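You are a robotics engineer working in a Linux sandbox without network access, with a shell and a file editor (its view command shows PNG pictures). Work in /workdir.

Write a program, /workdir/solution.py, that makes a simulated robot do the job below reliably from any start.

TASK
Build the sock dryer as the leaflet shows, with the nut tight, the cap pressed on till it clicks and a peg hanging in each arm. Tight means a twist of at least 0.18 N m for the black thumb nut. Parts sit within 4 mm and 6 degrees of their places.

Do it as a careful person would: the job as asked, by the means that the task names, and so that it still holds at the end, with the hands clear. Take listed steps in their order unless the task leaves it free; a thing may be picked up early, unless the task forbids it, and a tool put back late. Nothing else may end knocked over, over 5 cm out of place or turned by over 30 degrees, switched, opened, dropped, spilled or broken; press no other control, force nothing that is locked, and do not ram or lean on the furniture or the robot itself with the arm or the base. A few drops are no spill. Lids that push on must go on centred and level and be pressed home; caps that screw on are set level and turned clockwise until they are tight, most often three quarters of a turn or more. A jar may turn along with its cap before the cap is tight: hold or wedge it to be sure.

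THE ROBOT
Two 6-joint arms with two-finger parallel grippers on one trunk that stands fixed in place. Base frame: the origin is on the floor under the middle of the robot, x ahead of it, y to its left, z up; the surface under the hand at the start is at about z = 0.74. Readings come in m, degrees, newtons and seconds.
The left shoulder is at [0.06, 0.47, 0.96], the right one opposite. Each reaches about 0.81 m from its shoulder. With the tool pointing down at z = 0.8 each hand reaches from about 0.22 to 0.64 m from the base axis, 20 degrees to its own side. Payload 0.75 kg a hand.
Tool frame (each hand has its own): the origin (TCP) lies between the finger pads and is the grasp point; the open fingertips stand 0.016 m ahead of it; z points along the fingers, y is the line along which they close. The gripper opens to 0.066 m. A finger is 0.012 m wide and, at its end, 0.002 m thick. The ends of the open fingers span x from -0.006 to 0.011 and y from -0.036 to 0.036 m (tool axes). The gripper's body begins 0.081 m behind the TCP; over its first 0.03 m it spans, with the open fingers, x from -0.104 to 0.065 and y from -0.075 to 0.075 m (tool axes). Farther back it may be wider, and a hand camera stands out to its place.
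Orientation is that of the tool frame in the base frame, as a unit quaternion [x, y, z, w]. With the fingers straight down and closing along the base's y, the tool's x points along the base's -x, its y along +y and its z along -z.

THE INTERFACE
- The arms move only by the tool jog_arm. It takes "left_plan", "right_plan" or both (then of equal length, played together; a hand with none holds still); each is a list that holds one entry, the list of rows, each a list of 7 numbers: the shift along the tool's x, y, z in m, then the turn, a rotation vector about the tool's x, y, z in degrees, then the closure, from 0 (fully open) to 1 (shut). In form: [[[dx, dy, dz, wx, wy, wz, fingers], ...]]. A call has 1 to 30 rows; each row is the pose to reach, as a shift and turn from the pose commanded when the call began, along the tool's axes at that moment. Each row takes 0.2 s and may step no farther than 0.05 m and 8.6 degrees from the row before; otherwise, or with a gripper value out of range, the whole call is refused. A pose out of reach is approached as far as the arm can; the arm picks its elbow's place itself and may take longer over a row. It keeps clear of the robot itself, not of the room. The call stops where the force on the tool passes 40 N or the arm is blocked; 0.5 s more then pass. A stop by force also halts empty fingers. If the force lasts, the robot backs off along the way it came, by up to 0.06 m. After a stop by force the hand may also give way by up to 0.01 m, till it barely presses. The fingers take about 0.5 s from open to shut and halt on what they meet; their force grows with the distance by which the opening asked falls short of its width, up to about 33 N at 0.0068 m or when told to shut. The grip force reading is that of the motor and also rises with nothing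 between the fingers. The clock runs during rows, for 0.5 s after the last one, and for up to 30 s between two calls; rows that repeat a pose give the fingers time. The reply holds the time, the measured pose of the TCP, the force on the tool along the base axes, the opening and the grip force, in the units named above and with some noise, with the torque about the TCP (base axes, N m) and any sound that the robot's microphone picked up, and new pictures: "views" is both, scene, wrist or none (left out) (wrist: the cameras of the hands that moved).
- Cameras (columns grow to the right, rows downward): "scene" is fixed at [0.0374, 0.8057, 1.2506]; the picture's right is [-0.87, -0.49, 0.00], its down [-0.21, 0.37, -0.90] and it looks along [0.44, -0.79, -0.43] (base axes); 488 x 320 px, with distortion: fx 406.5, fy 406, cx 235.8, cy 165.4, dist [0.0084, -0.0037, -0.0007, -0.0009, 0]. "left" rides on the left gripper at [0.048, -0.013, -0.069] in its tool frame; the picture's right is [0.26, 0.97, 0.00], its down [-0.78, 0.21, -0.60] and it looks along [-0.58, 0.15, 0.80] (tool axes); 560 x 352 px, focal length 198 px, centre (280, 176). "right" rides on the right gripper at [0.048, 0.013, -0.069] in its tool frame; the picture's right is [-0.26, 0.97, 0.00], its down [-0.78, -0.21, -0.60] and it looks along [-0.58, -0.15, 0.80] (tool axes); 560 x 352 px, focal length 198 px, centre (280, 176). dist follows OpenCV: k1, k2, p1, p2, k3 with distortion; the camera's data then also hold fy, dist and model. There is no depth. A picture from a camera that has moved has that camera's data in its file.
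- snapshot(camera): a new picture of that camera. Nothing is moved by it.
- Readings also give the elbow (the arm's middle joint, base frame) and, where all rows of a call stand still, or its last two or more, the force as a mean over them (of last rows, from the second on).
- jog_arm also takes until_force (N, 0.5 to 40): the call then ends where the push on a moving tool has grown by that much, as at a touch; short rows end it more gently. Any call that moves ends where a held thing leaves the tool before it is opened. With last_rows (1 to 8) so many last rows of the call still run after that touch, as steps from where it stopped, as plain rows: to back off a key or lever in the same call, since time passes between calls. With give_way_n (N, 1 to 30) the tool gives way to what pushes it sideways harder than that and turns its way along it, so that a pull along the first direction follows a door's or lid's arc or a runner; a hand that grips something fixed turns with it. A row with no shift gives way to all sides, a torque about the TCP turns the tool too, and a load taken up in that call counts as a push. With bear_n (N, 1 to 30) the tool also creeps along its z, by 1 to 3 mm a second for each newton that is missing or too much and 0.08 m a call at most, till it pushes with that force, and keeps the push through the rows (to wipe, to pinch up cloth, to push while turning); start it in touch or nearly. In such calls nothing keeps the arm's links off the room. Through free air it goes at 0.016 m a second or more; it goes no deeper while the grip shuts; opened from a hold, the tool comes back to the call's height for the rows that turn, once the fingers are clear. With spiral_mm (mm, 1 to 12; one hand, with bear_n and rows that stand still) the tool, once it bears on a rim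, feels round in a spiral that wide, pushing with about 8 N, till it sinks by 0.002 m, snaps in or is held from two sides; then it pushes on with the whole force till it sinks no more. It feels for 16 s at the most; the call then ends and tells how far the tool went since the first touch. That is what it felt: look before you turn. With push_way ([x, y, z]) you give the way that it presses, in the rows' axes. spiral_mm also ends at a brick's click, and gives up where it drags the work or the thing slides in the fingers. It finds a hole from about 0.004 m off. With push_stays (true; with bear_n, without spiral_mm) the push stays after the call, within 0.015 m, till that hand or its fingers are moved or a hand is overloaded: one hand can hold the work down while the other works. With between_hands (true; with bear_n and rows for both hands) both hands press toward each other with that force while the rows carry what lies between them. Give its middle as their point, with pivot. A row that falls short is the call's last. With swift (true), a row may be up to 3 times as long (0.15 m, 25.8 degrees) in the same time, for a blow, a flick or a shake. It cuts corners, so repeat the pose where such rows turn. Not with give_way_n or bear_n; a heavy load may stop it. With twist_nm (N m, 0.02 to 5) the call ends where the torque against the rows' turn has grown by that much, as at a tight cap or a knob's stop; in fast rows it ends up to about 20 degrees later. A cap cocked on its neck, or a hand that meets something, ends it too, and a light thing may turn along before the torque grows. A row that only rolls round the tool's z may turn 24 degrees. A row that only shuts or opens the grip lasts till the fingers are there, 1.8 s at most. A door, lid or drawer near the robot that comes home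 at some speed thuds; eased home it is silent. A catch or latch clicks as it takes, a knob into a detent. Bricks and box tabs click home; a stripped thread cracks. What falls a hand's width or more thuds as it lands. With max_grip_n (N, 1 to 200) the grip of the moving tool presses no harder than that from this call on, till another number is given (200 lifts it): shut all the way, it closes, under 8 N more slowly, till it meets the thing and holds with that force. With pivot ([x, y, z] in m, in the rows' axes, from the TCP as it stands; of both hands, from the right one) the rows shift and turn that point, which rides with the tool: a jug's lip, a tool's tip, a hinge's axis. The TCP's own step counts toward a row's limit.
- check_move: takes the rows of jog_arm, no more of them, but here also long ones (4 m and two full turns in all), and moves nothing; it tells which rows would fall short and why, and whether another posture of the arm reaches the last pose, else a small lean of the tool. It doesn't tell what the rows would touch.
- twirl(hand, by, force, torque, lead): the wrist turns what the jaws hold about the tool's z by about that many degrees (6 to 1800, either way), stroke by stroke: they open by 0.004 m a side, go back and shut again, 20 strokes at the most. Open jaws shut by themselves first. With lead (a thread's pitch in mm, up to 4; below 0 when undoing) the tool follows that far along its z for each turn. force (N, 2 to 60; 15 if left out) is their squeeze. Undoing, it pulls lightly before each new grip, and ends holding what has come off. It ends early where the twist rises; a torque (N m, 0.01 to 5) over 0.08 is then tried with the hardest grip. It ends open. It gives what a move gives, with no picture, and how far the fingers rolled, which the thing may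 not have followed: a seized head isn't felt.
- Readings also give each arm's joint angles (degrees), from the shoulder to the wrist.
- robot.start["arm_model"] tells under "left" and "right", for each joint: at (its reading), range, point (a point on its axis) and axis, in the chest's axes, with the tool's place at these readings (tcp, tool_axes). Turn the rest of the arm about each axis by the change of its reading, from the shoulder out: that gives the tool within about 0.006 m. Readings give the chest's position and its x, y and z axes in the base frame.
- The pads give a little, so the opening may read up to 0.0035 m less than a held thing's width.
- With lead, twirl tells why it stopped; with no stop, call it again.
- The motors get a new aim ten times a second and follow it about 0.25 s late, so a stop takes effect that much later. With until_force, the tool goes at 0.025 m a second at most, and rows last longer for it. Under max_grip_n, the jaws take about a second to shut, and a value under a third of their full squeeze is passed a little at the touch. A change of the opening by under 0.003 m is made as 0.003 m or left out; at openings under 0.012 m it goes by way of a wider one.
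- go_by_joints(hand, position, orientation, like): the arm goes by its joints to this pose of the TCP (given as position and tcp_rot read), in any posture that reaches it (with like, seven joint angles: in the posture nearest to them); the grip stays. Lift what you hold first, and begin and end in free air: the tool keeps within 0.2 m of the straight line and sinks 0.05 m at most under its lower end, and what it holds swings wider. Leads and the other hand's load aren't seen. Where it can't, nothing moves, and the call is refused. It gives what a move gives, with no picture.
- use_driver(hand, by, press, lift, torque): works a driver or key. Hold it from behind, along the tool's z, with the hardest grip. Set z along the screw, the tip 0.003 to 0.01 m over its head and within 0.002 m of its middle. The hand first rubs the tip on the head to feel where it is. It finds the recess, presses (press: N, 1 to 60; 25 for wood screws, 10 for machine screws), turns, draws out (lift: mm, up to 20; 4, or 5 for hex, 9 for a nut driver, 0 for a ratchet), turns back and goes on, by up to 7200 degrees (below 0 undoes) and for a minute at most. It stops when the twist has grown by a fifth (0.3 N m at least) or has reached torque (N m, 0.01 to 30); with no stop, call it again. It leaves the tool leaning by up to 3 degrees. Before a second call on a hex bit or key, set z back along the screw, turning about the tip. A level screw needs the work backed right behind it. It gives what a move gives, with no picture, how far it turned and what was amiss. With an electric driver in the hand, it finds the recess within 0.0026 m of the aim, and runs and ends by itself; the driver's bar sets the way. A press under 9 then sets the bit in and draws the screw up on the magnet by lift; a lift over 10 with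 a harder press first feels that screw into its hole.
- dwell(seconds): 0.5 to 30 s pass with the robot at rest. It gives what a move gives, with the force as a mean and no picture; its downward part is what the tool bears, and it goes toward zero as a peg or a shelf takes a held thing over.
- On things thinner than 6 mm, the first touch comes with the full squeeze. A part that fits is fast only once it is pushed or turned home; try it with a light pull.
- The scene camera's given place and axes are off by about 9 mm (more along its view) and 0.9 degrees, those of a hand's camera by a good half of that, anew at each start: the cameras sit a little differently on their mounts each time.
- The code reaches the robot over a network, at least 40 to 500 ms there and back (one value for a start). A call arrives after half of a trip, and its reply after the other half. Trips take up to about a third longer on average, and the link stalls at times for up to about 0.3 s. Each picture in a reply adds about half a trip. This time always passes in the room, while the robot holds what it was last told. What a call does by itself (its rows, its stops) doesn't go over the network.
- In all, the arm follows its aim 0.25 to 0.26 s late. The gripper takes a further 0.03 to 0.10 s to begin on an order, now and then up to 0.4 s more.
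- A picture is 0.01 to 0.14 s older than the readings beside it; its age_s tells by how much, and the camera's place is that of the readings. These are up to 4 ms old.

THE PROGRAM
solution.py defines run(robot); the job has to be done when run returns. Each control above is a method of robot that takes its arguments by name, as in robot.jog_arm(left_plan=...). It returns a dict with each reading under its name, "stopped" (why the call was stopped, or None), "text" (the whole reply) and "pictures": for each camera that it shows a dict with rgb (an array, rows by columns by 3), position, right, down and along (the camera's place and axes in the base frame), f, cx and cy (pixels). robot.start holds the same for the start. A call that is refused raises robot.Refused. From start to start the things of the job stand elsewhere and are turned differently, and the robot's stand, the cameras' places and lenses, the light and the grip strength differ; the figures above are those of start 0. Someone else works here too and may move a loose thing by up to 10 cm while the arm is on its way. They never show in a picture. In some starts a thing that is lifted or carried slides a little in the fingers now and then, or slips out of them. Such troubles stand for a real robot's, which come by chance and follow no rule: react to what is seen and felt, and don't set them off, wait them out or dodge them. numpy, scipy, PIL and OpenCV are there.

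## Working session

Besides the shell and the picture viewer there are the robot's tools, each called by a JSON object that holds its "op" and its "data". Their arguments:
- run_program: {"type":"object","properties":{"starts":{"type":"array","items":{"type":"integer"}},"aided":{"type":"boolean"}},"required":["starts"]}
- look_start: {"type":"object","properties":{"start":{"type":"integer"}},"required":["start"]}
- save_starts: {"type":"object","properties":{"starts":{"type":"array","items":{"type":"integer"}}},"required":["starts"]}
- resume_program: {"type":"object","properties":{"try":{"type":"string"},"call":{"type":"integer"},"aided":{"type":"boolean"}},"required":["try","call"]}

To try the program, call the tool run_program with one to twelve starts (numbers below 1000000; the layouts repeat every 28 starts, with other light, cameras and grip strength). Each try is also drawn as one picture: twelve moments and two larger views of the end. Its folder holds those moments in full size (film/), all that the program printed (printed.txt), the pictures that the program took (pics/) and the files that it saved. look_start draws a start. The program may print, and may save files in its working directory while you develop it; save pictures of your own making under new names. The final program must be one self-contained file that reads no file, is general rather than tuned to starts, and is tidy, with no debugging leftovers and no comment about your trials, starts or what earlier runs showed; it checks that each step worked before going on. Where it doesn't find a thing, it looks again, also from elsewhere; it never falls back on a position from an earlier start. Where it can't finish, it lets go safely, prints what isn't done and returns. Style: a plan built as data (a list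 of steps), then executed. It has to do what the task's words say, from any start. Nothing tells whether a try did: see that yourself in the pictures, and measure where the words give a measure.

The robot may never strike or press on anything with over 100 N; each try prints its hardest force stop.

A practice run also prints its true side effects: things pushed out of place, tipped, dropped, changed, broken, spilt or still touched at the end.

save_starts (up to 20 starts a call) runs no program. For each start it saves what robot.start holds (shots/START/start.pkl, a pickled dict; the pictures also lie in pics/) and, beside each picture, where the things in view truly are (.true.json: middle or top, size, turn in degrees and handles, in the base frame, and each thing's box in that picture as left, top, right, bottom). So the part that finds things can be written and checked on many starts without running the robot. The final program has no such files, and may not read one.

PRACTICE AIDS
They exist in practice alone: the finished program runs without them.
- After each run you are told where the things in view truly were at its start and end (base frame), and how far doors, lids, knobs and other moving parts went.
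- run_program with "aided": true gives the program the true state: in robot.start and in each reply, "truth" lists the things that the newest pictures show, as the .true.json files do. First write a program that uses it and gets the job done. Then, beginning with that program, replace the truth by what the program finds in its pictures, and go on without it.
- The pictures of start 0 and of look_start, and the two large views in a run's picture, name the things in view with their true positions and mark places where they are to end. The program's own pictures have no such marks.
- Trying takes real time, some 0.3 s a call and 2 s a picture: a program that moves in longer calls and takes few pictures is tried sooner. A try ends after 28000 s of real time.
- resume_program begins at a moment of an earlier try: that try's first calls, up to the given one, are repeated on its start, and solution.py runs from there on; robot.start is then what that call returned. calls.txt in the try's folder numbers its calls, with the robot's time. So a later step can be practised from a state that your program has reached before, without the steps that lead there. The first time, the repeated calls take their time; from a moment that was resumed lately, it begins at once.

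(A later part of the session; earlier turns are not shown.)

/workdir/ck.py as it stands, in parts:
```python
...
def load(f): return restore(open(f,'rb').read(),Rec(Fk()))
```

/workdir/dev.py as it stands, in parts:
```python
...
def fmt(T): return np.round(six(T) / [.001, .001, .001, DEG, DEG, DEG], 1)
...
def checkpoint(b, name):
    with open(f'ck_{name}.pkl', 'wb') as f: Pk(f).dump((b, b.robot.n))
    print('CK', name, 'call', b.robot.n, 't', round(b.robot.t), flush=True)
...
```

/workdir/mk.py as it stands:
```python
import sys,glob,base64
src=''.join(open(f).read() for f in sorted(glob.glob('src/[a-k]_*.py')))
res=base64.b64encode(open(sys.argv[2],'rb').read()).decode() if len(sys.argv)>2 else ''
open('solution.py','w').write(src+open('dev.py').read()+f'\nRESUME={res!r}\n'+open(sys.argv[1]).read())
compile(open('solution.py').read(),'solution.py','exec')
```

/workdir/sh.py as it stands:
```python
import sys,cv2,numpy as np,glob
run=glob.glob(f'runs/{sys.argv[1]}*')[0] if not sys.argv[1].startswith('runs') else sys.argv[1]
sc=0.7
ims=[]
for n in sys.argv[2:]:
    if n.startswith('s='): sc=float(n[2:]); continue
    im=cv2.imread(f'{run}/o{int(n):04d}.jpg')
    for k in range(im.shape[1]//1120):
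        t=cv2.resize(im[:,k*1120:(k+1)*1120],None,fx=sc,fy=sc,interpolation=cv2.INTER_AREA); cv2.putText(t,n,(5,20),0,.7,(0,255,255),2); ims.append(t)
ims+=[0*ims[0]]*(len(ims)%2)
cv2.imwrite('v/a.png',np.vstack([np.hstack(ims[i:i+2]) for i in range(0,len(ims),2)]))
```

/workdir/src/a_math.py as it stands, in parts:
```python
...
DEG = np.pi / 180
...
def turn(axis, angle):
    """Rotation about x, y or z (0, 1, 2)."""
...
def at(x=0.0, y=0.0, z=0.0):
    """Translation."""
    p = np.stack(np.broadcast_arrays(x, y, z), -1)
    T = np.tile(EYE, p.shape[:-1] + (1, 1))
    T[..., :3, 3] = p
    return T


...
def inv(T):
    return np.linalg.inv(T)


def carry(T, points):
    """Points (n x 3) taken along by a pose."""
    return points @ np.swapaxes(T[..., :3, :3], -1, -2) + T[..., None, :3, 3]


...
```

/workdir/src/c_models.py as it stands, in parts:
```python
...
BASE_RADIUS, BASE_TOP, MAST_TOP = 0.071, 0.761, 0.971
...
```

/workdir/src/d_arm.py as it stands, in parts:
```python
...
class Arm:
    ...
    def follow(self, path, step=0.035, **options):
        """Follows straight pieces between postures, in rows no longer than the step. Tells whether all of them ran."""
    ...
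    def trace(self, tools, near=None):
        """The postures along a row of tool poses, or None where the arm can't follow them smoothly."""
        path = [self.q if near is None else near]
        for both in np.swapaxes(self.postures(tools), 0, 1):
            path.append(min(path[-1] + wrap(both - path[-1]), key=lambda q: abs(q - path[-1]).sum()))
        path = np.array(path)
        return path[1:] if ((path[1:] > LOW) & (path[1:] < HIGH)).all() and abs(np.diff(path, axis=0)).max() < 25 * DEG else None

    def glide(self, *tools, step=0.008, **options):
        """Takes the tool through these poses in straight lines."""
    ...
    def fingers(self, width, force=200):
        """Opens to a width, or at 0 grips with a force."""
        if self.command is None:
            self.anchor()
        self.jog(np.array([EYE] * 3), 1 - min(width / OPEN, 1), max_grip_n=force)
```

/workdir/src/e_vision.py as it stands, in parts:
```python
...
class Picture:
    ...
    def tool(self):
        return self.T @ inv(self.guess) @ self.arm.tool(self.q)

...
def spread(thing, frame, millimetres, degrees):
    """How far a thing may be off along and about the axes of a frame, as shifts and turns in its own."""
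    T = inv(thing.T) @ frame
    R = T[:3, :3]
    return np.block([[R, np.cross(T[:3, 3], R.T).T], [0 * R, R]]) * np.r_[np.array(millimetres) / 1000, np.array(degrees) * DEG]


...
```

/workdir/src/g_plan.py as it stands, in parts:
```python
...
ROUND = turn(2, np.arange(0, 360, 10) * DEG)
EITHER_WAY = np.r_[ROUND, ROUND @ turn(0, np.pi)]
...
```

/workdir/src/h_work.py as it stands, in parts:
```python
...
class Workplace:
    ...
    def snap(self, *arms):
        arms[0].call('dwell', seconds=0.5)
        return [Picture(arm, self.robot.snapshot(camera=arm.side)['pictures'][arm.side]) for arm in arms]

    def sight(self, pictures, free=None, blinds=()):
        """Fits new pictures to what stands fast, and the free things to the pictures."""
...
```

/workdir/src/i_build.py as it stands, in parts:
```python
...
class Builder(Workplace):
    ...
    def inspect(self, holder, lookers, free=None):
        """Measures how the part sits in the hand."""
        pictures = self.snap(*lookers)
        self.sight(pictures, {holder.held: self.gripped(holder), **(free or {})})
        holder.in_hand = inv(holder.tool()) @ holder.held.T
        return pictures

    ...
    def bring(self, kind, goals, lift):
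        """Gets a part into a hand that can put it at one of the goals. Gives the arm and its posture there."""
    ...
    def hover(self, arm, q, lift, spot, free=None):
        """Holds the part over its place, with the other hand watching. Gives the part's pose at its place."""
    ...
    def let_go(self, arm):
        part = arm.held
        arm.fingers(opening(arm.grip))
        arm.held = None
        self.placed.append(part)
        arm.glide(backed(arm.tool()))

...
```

```bash
cd /workdir; head -3 runs/017_start0/calls.txt; tail -3 runs/017_start0/calls.txt;  tail -3 runs/018_start0/calls.txt; python3 - <<'E'
import pickle
L,st=pickle.load(open('runs/018_start0/log.pkl','rb'))
print(st['text']); print(L[0][1]); print(L[0][2]['text'])
L,st=pickle.load(open('runs/017_start0/log.pkl','rb'))
print(L[-3][2]['text'])
E
```

```text
1 0.8 s go_by_joints
2 1.8 s jog_arm
3 2.6 s go_by_joints
542 912.3 s dwell
543 912.4 s snapshot
544 912.6 s snapshot
543 908.7 s snapshot
544 908.9 s snapshot
545 913.6 s jog_arm
taken
{'right_plan': [[[-0.019230952365977882, 0.011079066979571395, 0.023443503878786492, -4.104444642079307, -5.195896303640222, -1.6501893616150363, 0.5621212121212121], [-0.039878698259981804, 0.020818916601382242, 0.04351346808724729, -7.812970825385814, -10.704422945297765, -3.339964896768135, 0.5621212121212121], [-0.061610512774801396, 0.029015470149474698, 0.06018166480491366, -11.094223751989578, -16.502429498802506, -5.036662765432711, 0.5621212121212121], [-0.08408795841171429, 0.035486088813311945, 0.07347222953033383, -13.918006910276935, -22.563814402567523, -6.707238889490371, 0.5621212121212121], [-0.10697316111810468, 0.04007393041107621, 0.08345947008100796, -16.25530525599741, -28.85930613794816, -8.31838669255549, 0.5621212121212121], [-0.12993489441216138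, 0.04265176013947558, 0.09026457587191944, -18.07836840392203, -35.35620058372186, -9.836671472642365, 0.5621212121212121], [-0.15265433162999925, 0.043125122300236796, 0.0940513236516865, -19.36086640856126, -42.01806194760219, -11.228693487183508, 0.5621212121212121], [-0.17483033798111802, 0.041434795466146035, 0.09502090086867543, -20.07813104960561, -48.80439790045199, -12.461292633074113, 0.5621212121212121], [-0.19618418908131402, 0.03755847097984566, 0.09340598941186312, -20.207495557405682, -55.67032365679306, -13.50180827782081, 0.5621212121212121], [-0.21646362046849033, 0.03151161359021293, 0.08946427005161584, -19.72874510224995, -62.56623487176642, -14.318408167166572, 0.5621212121212121], [-0.23544613273818593, 0.0233474829508723, 0.08347152103735506, -18.624688728479875, -69.43751539749866, -14.880500147314507, 0.5621212121212121], [-0.25294149874290905, 0.013156315135401164, 0.07571449266294722, -16.881860255487148, -76.22431306657752, -15.159239357820233, 0.5621212121212121], [-0.2687934421214333, 0.0010636837539130806, 0.06648374299324022, -14.491350440953033, -82.8614244496872, -15.128141151622595, 0.5621212121212121], [-0.27855554002064553, 0.011718782981289366, 0.04820986075534184, -11.60203297507093, -83.98314188000394, -20.300320184234213, 0.5621212121212121], [-0.28731811544854846, 0.022055112289278922, 0.028126767024394955, -8.61241245574233, -84.91450491200074, -25.41342424379967, 0.5621212121212121], [-0.294979451590514, 0.03197803182379422, 0.006332759139796168, -5.529232510346216, -85.6501619996615, -30.46208038829642, 0.5621212121212121], [-0.3014448246288197, 0.04139841059993954, -0.01706514896818498, -2.3596714960904435, -86.18495990393497, -35.44068985135489, 0.5621212121212121], [-0.306627120981392, 0.05023308277881877, -0.041951826907391854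, 0.8886367583740699, -86.51400855395674, -40.34342531729776, 0.5621212121212121], [-0.3104474149037262, 0.05840524323439744, -0.06820465293506132, 4.207586089010491, -86.63275139217137, -45.16423200636598, 0.5621212121212121], [-0.3128355062512228, 0.06584478213109224, -0.09569416117575891, 7.588585831651783, -86.53704102252763, -49.89683308593924, 0.5621212121212121], [-0.3175972046421158, 0.06928075293585845, -0.076035314135833, 7.7489902038830385, -81.25135437115017, -46.375764210567176, 0.5621212121212121], [-0.3193163580240803, 0.07146461460276676, -0.059303250904777116, 8.449560347452836, -75.97500527772256, -43.98934530045537, 0.5621212121212121], [-0.31883143857207774, 0.0739540788746359, -0.04296528637492508, 9.170857821718565, -70.65236341406529, -41.90242744642139, 0.5621212121212121], [-0.3162532256732019, 0.07670558412179085, -0.02732511230030657, 9.934443881869388, -65.3036019220694, -40.10320934054441, 0.5621212121212121], [-0.31172720896525863, 0.07965490339655246, -0.012668965628084727, 10.76044474382407, -59.94784979173406, -38.57899750201161, 0.5621212121212121], [-0.30543010514425506, 0.08272273476144176, 0.0007396641560594996, 11.667601518255667, -54.6033119292815, -37.31626099169482, 0.5621212121212121], [-0.29756571452475833, 0.0858206215730114, 0.012664275359007632, 12.673313455309138, -49.28737452053711, -36.3006713239309, 0.5621212121212121], [-0.2883602044645194, 0.0888569510058842, 0.02289851065143339, 13.7936738183929, -44.01669696565179, -35.517129225491566, 0.5621212121212121], [-0.2780569177493234, 0.09174279179018108, 0.03126824097967629, 15.043497587740916, -38.80729119792486, -34.94977962347914, 0.5621212121212121], [-0.26691081270398875, 0.09439735276036243, 0.037632625219545635, 16.436340077960953, -33.67458876843009, -34.58201615549257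, 0.5621212121212121]]]}
time_s: 913.6
left_position: [0.4953, 0.02, 0.9949]
left_tcp_rot: [0.673, 0.431, -0.2, 0.567]
left_contact_force: [-0.7, 0.6, 1.0]
left_torque: [-0.03, -0.01, -0.02]
left_width: 0.0289
left_grip_force: 0.0
left_joint angles: [33.9, 30.8, 0.0, 86.3, -83.7, -41.1, 29.1]
left_elbow: [0.23, 0.356, 1.187]
right_position: [0.62, -0.3021, 0.9461]
right_tcp_rot: [0.51, 0.136, 0.252, 0.811]
right_contact_force: [-3.1, -2.1, 1.2]
right_torque: [0.02, 0.06, 0.04]
right_width: 0.0289
right_grip_force: 0.0
right_joint angles: [34.5, 70.3, 0.0, 49.2, 67.7, -104.4, 28.3]
right_elbow: [0.3092, -0.2988, 1.005]
right hand out of reach, approached as far as the arm can: row 4 (row 4: joint 2, 5 at its end (1 is at the shoulder); short by 0.02 m and 5.0 degrees)
right joints allow a turn about the tool's z of: [140.0, -200.0]
chest position: [-0.0001, -0.0, 0.9599]
chest axes: [[1.0, 0.0, 0.0], [0.0, 1.0, 0.0], [0.0, 0.0, 1.0]]
time_s: 912.3
left_position: [0.4955, 0.02, 0.9954]
left_tcp_rot: [0.674, 0.429, -0.198, 0.568]
left_contact_force: [-1.7, 0.7, 0.7]
left_mean force: [-0.64, 0.5, 0.42]
left_torque: [-0.01, 0.01, 0.04]
left_width: 0.0289
left_grip_force: 0.1
left_joint angles: [33.9, 30.8, 0.0, 86.3, -83.6, -41.1, 28.7]
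left_elbow: [0.2299, 0.3559, 1.1868]
right_position: [0.3841, -0.0847, 0.9256]
right_tcp_rot: [0.296, 0.667, 0.633, 0.259]
right_contact_force: [1.1, 1.2, -2.7]
right_mean force: [1.38, 1.58, -2.19]
right_torque: [-0.07, 0.0, 0.02]
right_width: 0.0292
right_grip_force: 0.1
right_joint angles: [53.9, 24.2, 0.0, 130.4, 11.5, -61.4, 86.8]
right_elbow: [0.1639, -0.327, 1.209]
chest position: [-0.0001, -0.0, 0.9599]
chest axes: [[1.0, 0.0, 0.0], [0.0, 1.0, 0.0], [0.0, 0.0, 1.0]]
```

View /workdir/runs/018_start0/film.png

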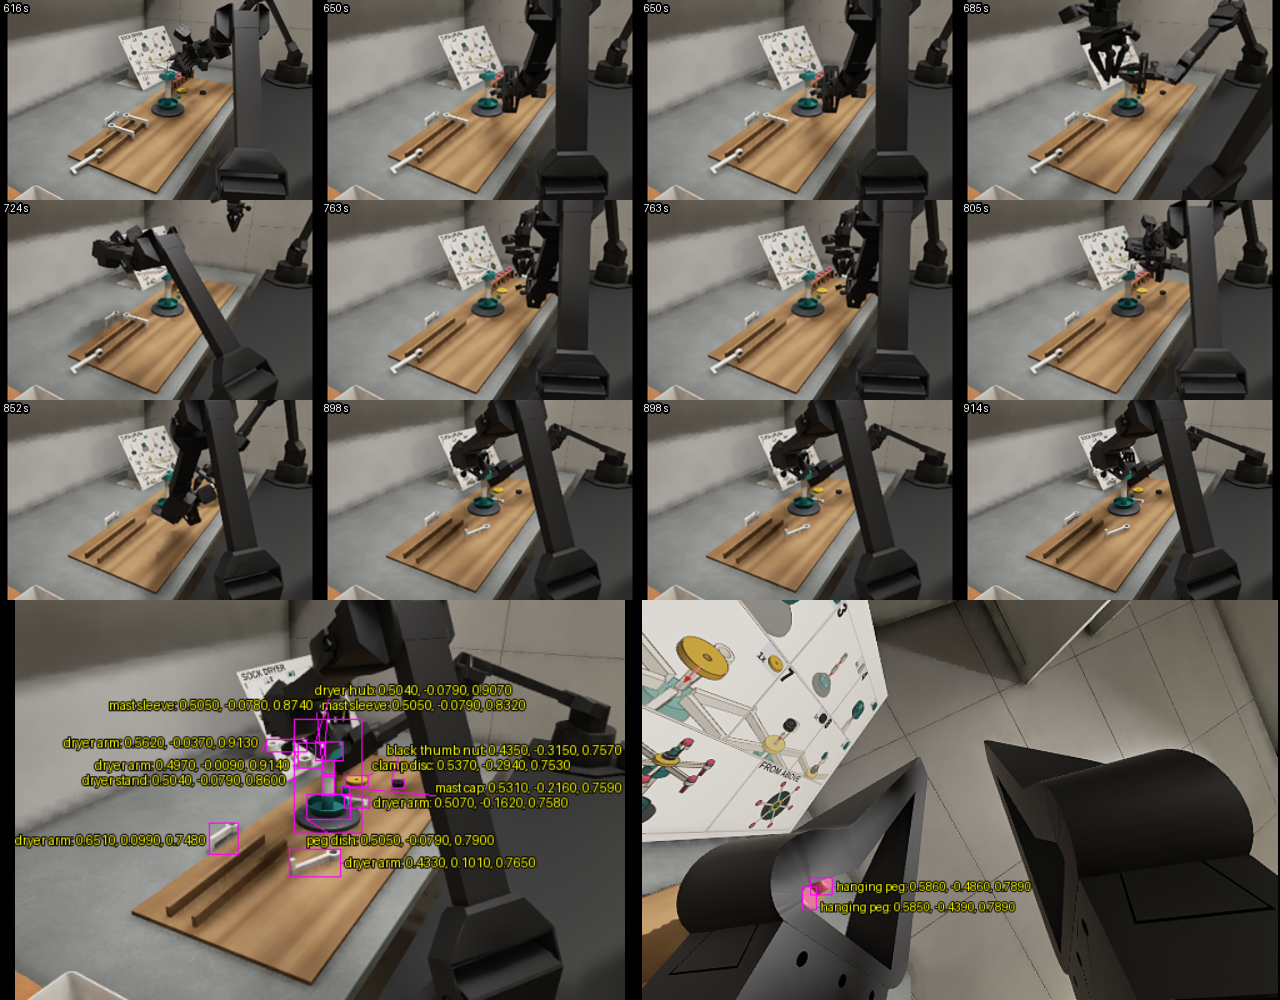

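```bash
cd /workdir; cat > s3.py <<'E'
def off(arm, goal): return fmt(inv(goal) @ arm.tool() @ arm.in_hand)
def height(arm, goal): return (arm.tool() @ arm.in_hand)[2, 3] - goal[2, 3]
def lower(arm, goal, tries=14):
    stalls = 0
    for _ in range(tries):
        h = height(arm, goal)
        if h < 0.0015 or stalls > 3: break
        r = [0, 0.0015, 0.003, 0.004][stalls]
        z = max(h - 0.007, -0.004)
        a = np.arange(13 if r else 1) * 45 * DEG
        arm.glide(*(at(r * np.cos(a), r * np.sin(a), z) @ goal @ inv(arm.in_hand)), step=0.004)
        print('  low', r, round(z * 1000), off(arm, goal), arm.reply[arm.side + '_contact_force'], arm.width)
        stalls = stalls + 1 if h - height(arm, goal) < 0.002 else 0
def script(b):
    goals = b.layout @ at(z=.9327) @ EITHER_WAY
    arm, q = b.bring('disc', goals, 0.05)
    goal = b.hover(arm, q, 0.048, carry(b.layout, np.array([[0, 0, MAST_TOP + 0.002]]))[0])
    lower(arm, goal)
    b.inspect(arm, [arm, arm.other]); part = arm.held
    b.let_go(arm)
    b.sight(b.snap(arm, arm.other), {part: spread(part, goal, (1, 1, 3), (3, 3, 3))})
    print('  placed', fmt(inv(goal) @ part.T)); checkpoint(b, 'disc')
    goals = b.layout @ at(z=.949) @ ROUND
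    arm, q = b.bring('nut', goals, 0.04)
    goal = b.hover(arm, q, 0.035, carry(b.layout, np.array([[0, 0, MAST_TOP + 0.002]]))[0])
    checkpoint(b, 'nuthover')
    lower(arm, goal)
    b.inspect(arm, [arm, arm.other]); print(off(arm, goal))
    checkpoint(b, 'nut')
E
python3 mk.py s3.py runs/014_start0/ck_hub3.pkl
```

```text
(no output)
```

{"op": "resume_program", "data": {"try": "014_start0", "call": 243}}

```text
start 0: the program ran to its end; ended at 564 s after 84 calls; force stops 0; side effects: sd nut is still touched; picture: runs/019_start0/film.png
truly, at the start (base frame, m): peg dish middle [0.388, 0.349, 0.77], turned -117.0 degrees; mast sleeve middle [0.296, 0.277, 0.77], turned 25.0 degrees; mast sleeve middle [0.618, 0.274, 0.77], turned -71.0 degrees; dryer hub middle [0.339, -0.248, 0.761], turned 121.0 degrees; dryer arm middle [0.529, 0.358, 0.754], turned -111.0 degrees; hanging peg middle [0.561, -0.255, 0.789], turned -90.0 degrees; dryer arm middle [0.534, 0.279, 0.768], turned 0.0 degrees; hanging peg middle [0.561, -0.302, 0.789], turned -90.0 degrees; dryer arm middle [0.399, 0.18, 0.757], turned -171.0 degrees; hanging peg middle [0.561, -0.349, 0.789], turned -90.0 degrees; dryer arm middle [0.534, 0.187, 0.768], turned 0.0 degrees; hanging peg middle [0.561, -0.396, 0.789], turned -90.0 degrees; dryer arm middle [0.651, 0.099, 0.748], turned -77.0 degrees; hanging peg middle [0.561, -0.443, 0.789], turned -90.0 degrees; dryer arm middle [0.534, 0.095, 0.768], turned 0.0 degrees; hanging peg middle [0.561, -0.49, 0.789], turned -90.0 degrees
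truly, at the end (base frame, m): peg dish middle [0.488, -0.08, 0.79], turned -60.0 degrees; mast sleeve middle [0.488, -0.08, 0.832], turned -105.0 degrees; mast sleeve middle [0.488, -0.079, 0.874], turned -162.0 degrees; dryer hub middle [0.488, -0.08, 0.907], turned -90.0 degrees; dryer arm middle [0.53, 0.358, 0.754], turned -110.0 degrees; hanging peg middle [0.564, -0.255, 0.789], turned -90.0 degrees; dryer arm middle [0.535, 0.279, 0.768], turned 0.0 degrees; hanging peg middle [0.564, -0.302, 0.789], turned -90.0 degrees; dryer arm middle [0.4, 0.18, 0.757], turned -171.0 degrees; dryer arm middle [0.535, 0.187, 0.768], turned 0.0 degrees; dryer arm middle [0.651, 0.099, 0.748], turned -77.0 degrees; hanging peg middle [0.564, -0.443, 0.789], turned -90.0 degrees; dryer arm middle [0.536, 0.095, 0.768], turned 0.0 degrees; hanging peg middle [0.565, -0.49, 0.789], turned -90.0 degrees; clamp disc middle [0.488, -0.08, 0.931], turned -113.0 degrees; black thumb nut middle [0.488, -0.08, 0.957], turned 169.0 degrees
   plan 2.6s cost 1.4 right passes 0 w 0.0542 part [ 0.511 -0.297  0.753] pad [0.    0.    0.006] z [ 0.31 -0.15 -0.94] q [ 26.  37.  95. -25.  39.  72.]
   sight 249 disc 0.96/100 [-0.   0.1 -0.3 -0.1 -0.  -0.4] r 0.2
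   sight 257 disc 0.92/121 [-2.7  0.2  3.3  1.2  1.1  0. ] r 2.7
   sight 262 disc 0.76/212 [ 2.9  1.3  0.9  3.2  0.9 -0.5] r 1.6 l 1.3
   sight 270 disc 0.80/213 [ 0.2  0.1 -0.2 -0.4  0.3 -1. ] r 1.8 l 1.2
  low 0 42 [-0.3 -0.9 42.2 -0.3  0.1  0.1] [-0.6, -1.5, 0.9] 0.0488
  low 0 35 [ 0.3 -0.5 35.8  0.1  0.1 -0.3] [0.5, 0.4, 1.3] 0.0488
  low 0 29 [ 0.3  0.5 28.1  0.2 -0.   0.1] [2.4, 1.4, 0.6] 0.0488
  low 0 21 [-0.1 -0.1 21.3 -0.2 -0.2  0.1] [0.5, -0.3, 1.1] 0.0488
  low 0 14 [-0.1  0.2 15.1 -0.2 -0.2  0.2] [0.0, 0.5, 1.7] 0.0488
  low 0 8 [-0.3 -0.2  8.8 -0.2 -0.  -0.3] [0.3, 0.8, 0.5] 0.0488
  low 0 2 [-0.3 -0.2  2.3 -0.1 -0.  -0.3] [1.1, 0.9, 1.1] 0.0488
  low 0 -4 [ 0.4 -0.8 -0.9 -0.4 -0.2 -0.3] [0.0, 0.3, 3.0] 0.0488
   sight 283 disc 0.83/174 [ 0.1  0.1 -0.1  0.7  0.   0.5] r 1.6 l 1.2
   sight 288 disc 0.94/220 [ 0.1  0.2  0.4 -0.7  0.1  2.5] r 1.5 l 1.0
  placed [ 0.6 -0.5 -0.8 -0.4 -0.1  2.7]
CK disc call 288 t 494
   plan 5.5s cost 0.7 right passes 0 w 0.0312 part [ 0.408 -0.315  0.757] pad [ 0.    -0.     0.005] z [-0.31 -0.14 -0.94] q [23. 40. 90.  1. 71. -0.]
   sight 293 nut 0.96/69 [-0.   0.4  1.8 -0.5  0.2  2.2] r 2.7
   sight 300 nut 0.89/65 [-1.7  1.6 -0.6 -0.6 -0.  -0.2] r 2.6
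   sight 306 nut 0.28/112 [ 0.8 -0.1  0.3  3.3  1.3  0. ] r 1.4 l 0.9
   sight 311 nut 0.90/104 [ 2.2 -2.1  0.6 -1.3 -5.2 -0.4] r 1.0 l 0.9
CK nuthover call 316 t 546
  low 0 28 [-0.2  0.4 28.2  0.   0.3 -0.1] [0.7, 1.5, 0.8] 0.0289
  low 0 21 [-0.3  0.5 22.7 -0.1  0.4 -0.2] [0.9, 0.7, 0.3] 0.0289
  low 0 16 [-0.5  0.5 17.5 -0.3  0.3 -0.2] [-0.4, -0.1, 0.8] 0.0289
  low 0 10 [-0.4 -0.2  9.4 -0.   0.1  0.5] [1.1, 2.5, 1.3] 0.0289
  low 0 2 [-0.7 -0.2  9.2  0.1  0.7  0.6] [-4.0, -2.4, 10.8] 0.0289
  low 0.0015 2 [-0.6 -0.2  9.2  0.1  0.9  0.2] [2.2, 2.4, 2.4] 0.0289
  low 0.003 2 [-0.5 -0.2  9.2  0.2  0.9 -0. ] [4.4, 4.2, 2.9] 0.0289
  low 0.004 2 [-0.5 -0.1  9.2  0.3  1.2  0.3] [6.6, 5.0, 3.0] 0.0289
   sight 327 nut 0.90/94 [-0.  -0.1 -0.5  1.4 -3.   0.6] r 1.2 l 0.7
[-0.5 -0.2  8.9  1.7 -1.8  0.8]
CK nut call 327 t 564
```

```bash
cd /workdir; python3 sh.py 019 249 257 270 311 327
```

```text
(no output)
```

View /workdir/v/a.png

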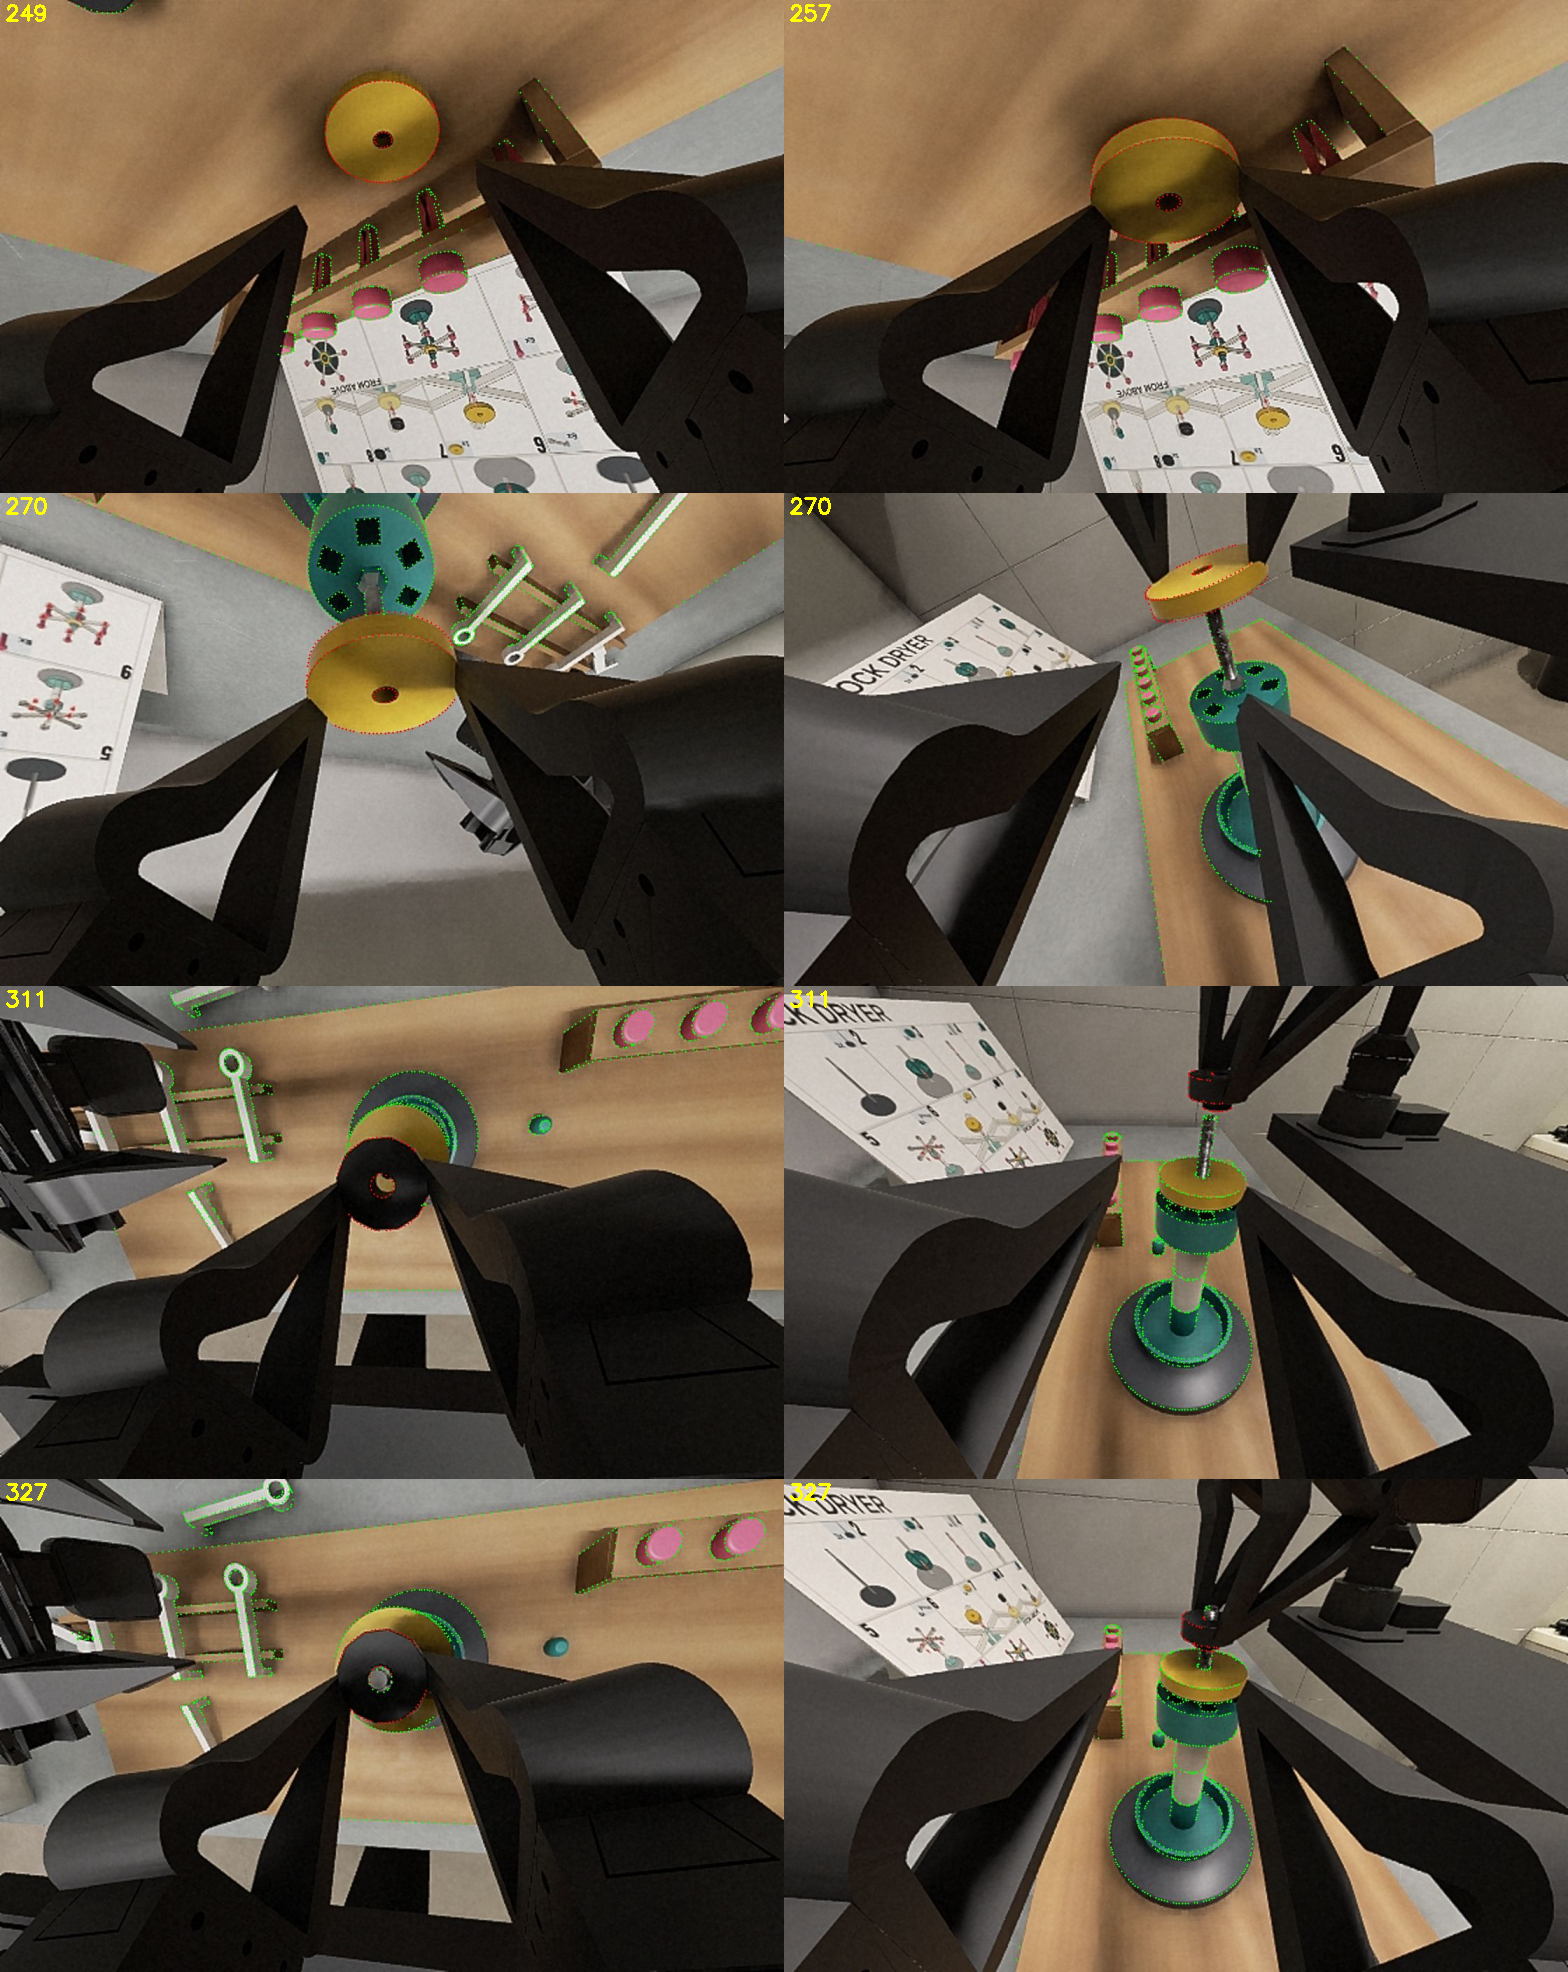

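```bash
cd /workdir; cat > s4.py <<'E'
def truth(b, arm):
    r = b.robot.snapshot(camera=arm.other.side)
    return [(t['centre'], t['yaw'], t['tilt']) for t in r.get('truth', []) if 'nut' in t['name']]
def script(b):
    arm = b.arms[1]; part = arm.held
    axis = b.layout @ at(0.002, 0, .957)
    grasp = inv(axis) @ arm.tool()
    A = np.arange(-180, 181, 10)
    ok = []
    for s in (1, -1):
        q = arm.q
        for a in s * np.arange(0, 120, 10):
            p = arm.trace((axis @ turn(2, a * DEG) @ grasp)[None], q)
            if p is None or p[0, 2] < 20 * DEG: break
            q = p[0]; ok.append(a)
    lo, hi = min(ok), max(ok); print(lo, hi); mid = (lo + hi) / 2; lo, hi = max(lo, mid - 45), min(hi, mid + 45)
    def sweep(a0, a1, z, **kw):
        tools = at(z=z) @ axis @ turn(2, np.linspace(a0, a1, int(abs(a1 - a0) / 6) + 2)[1:] * DEG) @ grasp
        return arm.follow(arm.trace(tools), step=0.045, **kw)
    z = 0
    sweep(0, lo, -0.002)
    print(truth(b, arm))
    for k in range(36):
        arm.fingers(0.042); arm.held = None
        sweep(lo, hi, z)
        arm.fingers(0, 20); w = arm.width; t0 = arm.reply['right_torque']
        done = sweep(hi, lo, z - 0.0005, twist_nm=0.25)
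        tr = truth(b, arm)
        print(k, tr, w, arm.width, t0[2], arm.reply['right_torque'][2], arm.reply['right_contact_force'], round(b.robot.t))
        if tr: z = tr[0][0][2] - .957
        if not done: print(arm.reply['text'][-400:]); break
    checkpoint(b, 'turned')
E
python3 mk.py s4.py runs/019_start0/ck_nut.pkl
```

```text
(no output)
```

{"op": "resume_program", "data": {"try": "019_start0", "call": 327, "aided": true}}

```text
start 0: the program ran to its end; ended at 803 s after 118 calls; force stops 0; side effects: sd foot is still touched; picture: runs/020_start0/film.png
truly, at the start (base frame, m): peg dish middle [0.388, 0.349, 0.77], turned -117.0 degrees; mast sleeve middle [0.296, 0.277, 0.77], turned 25.0 degrees; mast sleeve middle [0.618, 0.274, 0.77], turned -71.0 degrees; dryer hub middle [0.339, -0.248, 0.761], turned 121.0 degrees; dryer arm middle [0.529, 0.358, 0.754], turned -111.0 degrees; hanging peg middle [0.561, -0.255, 0.789], turned -90.0 degrees; dryer arm middle [0.534, 0.279, 0.768], turned 0.0 degrees; hanging peg middle [0.561, -0.302, 0.789], turned -90.0 degrees; dryer arm middle [0.399, 0.18, 0.757], turned -171.0 degrees; hanging peg middle [0.561, -0.349, 0.789], turned -90.0 degrees; dryer arm middle [0.534, 0.187, 0.768], turned 0.0 degrees; hanging peg middle [0.561, -0.396, 0.789], turned -90.0 degrees; dryer arm middle [0.651, 0.099, 0.748], turned -77.0 degrees; hanging peg middle [0.561, -0.443, 0.789], turned -90.0 degrees; dryer arm middle [0.534, 0.095, 0.768], turned 0.0 degrees; hanging peg middle [0.561, -0.49, 0.789], turned -90.0 degrees
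truly, at the end (base frame, m): peg dish middle [0.489, -0.08, 0.79], turned -60.0 degrees; mast sleeve middle [0.489, -0.08, 0.832], turned -105.0 degrees; mast sleeve middle [0.488, -0.079, 0.874], turned -162.0 degrees; dryer hub middle [0.488, -0.08, 0.907], turned -90.0 degrees; dryer arm middle [0.53, 0.358, 0.754], turned -110.0 degrees; hanging peg middle [0.564, -0.254, 0.789], turned -90.0 degrees; dryer arm middle [0.535, 0.279, 0.768], turned 0.0 degrees; hanging peg middle [0.564, -0.301, 0.789], turned -90.0 degrees; dryer arm middle [0.4, 0.18, 0.757], turned -171.0 degrees; dryer arm middle [0.536, 0.187, 0.768], turned 0.0 degrees; hanging peg middle [0.564, -0.395, 0.789], turned -90.0 degrees; dryer arm middle [0.651, 0.099, 0.748], turned -77.0 degrees; hanging peg middle [0.564, -0.442, 0.789], turned -90.0 degrees; dryer arm middle [0.536, 0.095, 0.768], turned 0.0 degrees; hanging peg middle [0.565, -0.489, 0.789], turned -90.0 degrees; clamp disc middle [0.488, -0.079, 0.931], turned -119.0 degrees
-50 20
[]
0 [] 0.0311 0.0311 -0.01 0.05 [-3.7, -4.7, 0.5] 576
1 [] 0.0289 0.0289 -0.02 0.05 [-4.6, -5.0, 0.1] 587
2 [] 0.0311 0.0311 -0.05 0.03 [-4.0, -5.2, 0.1] 597
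3 [] 0.0289 0.0289 0.02 0.05 [-4.6, -5.6, 0.2] 608
4 [] 0.0311 0.0311 0.04 0.03 [-4.4, -4.7, 0.7] 618
5 [] 0.0292 0.0289 -0.02 0.04 [-5.0, -5.7, 0.2] 629
6 [] 0.0311 0.0311 -0.01 0.03 [-4.5, -5.4, 0.4] 639
7 [] 0.0289 0.0289 -0.02 0.01 [-5.4, -6.0, -0.3] 649
8 [] 0.0311 0.0311 -0.01 0.03 [-6.1, -6.4, 0.0] 659
9 [] 0.0296 0.0289 -0.05 0.07 [-5.5, -5.8, -0.1] 669
10 [] 0.0311 0.0311 -0.03 0.01 [-2.7, -2.4, -0.2] 679
11 [] 0.0289 0.0289 0.01 0.03 [-5.6, -5.4, 0.0] 689
12 [] 0.0311 0.0311 -0.02 0.02 [-6.6, -7.4, 0.0] 699
13 [] 0.0292 0.0289 -0.02 0.01 [-5.6, -6.7, -0.1] 709
14 [] 0.0311 0.0311 -0.03 0.02 [-6.1, -6.7, 0.2] 719
15 [] 0.0289 0.0289 0.0 0.03 [-5.4, -7.1, 0.6] 730
16 [] 0.0311 0.0311 0.03 0.05 [-5.1, -4.9, 0.6] 740
17 [] 0.0289 0.0289 -0.05 0.03 [-4.5, -6.1, 0.9] 751
18 [] 0.0311 0.0311 -0.01 0.04 [-5.0, -6.7, 0.2] 761
19 [] 0.0289 0.0289 0.03 0.0 [-5.7, -6.3, -0.5] 771
   STOP 432 jog_arm stopped in row 3 (right hand): the held thing left the tool; the commanded pose is now the measured one
20 [] 0.0074 0.0078 -0.01 0.06 [-2.9, -5.2, 2.5] 783
21 [] 0.0289 0.0289 0.03 0.03 [-5.7, -6.0, 0.0] 794
   STOP 444 jog_arm stopped in row 4 (right hand): the held thing left the tool; the commanded pose is now the measured one
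22 [] 0.0311 0.0078 0.03 0.02 [3.2, 4.8, -0.7] 803
_force: 11.8
right_joint angles: [46.1, 29.9, 0.0, 66.4, -12.5, 63.3, -138.8]
right_elbow: [0.1991, -0.325, 1.1912]
right joints allow a turn about the tool's z of: [310.0, -30.0]
chest position: [-0.0, 0.0001, 0.9599]
chest axes: [[1.0, 0.0, -0.0001], [0.0, 1.0, -0.0001], [0.0001, 0.0001, 1.0]]
stopped in row 4 (right hand): the held thing left the tool; the commanded pose is now the measured one
CK turned call 445 t 803
```

```bash
cd /workdir; tail -12 runs/020_start0/calls.txt; cat > t23.py <<'E'
import cv2,numpy as np,glob,pickle
fs=sorted(glob.glob('runs/020_start0/pics/*left.png')); print(len(fs))
ims=[(255*(cv2.imread(f)[25:125,270:345]/255.)**.6).astype(np.uint8) for f in fs[-24::2]+fs[-1:]][-12:]
cv2.imwrite('v/a.png',cv2.resize(np.vstack([np.hstack(ims[:6]),np.hstack(ims[6:])]),None,fx=4,fy=4,interpolation=cv2.INTER_CUBIC))
L,st=pickle.load(open('runs/020_start0/log.pkl','rb'))
print([ (t['name'],t['centre']) for t in L[-1][2].get('truth',[])], L[-1][2].keys())
E
python3 t23.py
```

```text
434 783.1 s jog_arm
435 783.2 s snapshot
436 785.5 s jog_arm
437 788.7 s jog_arm
438 790.7 s jog_arm
439 794.0 s jog_arm
440 794.1 s snapshot
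441 796.4 s jog_arm
442 799.6 s jog_arm
443 801.2 s jog_arm
444 802.9 s jog_arm
445 803.0 s snapshot
25
[('peg dish', [0.489, -0.08, 0.79]), ('mast sleeve', [0.489, -0.08, 0.832]), ('mast sleeve', [0.488, -0.079, 0.874]), ('dryer hub', [0.488, -0.08, 0.907]), ('dryer arm', [0.53, 0.358, 0.754]), ('hanging peg', [0.564, -0.254, 0.789]), ('dryer arm', [0.535, 0.279, 0.768]), ('hanging peg', [0.564, -0.301, 0.789]), ('dryer arm', [0.4, 0.18, 0.757]), ('hanging peg', [0.564, -0.348, 0.789]), ('dryer arm', [0.536, 0.187, 0.768]), ('hanging peg', [0.564, -0.395, 0.789]), ('dryer arm', [0.651, 0.099, 0.748]), ('hanging peg', [0.564, -0.442, 0.789]), ('dryer arm', [0.536, 0.095, 0.768]), ('hanging peg', [0.565, -0.489, 0.789])] dict_keys(['stopped', 'text', 'taken', 'truth', 'pictures'])
```

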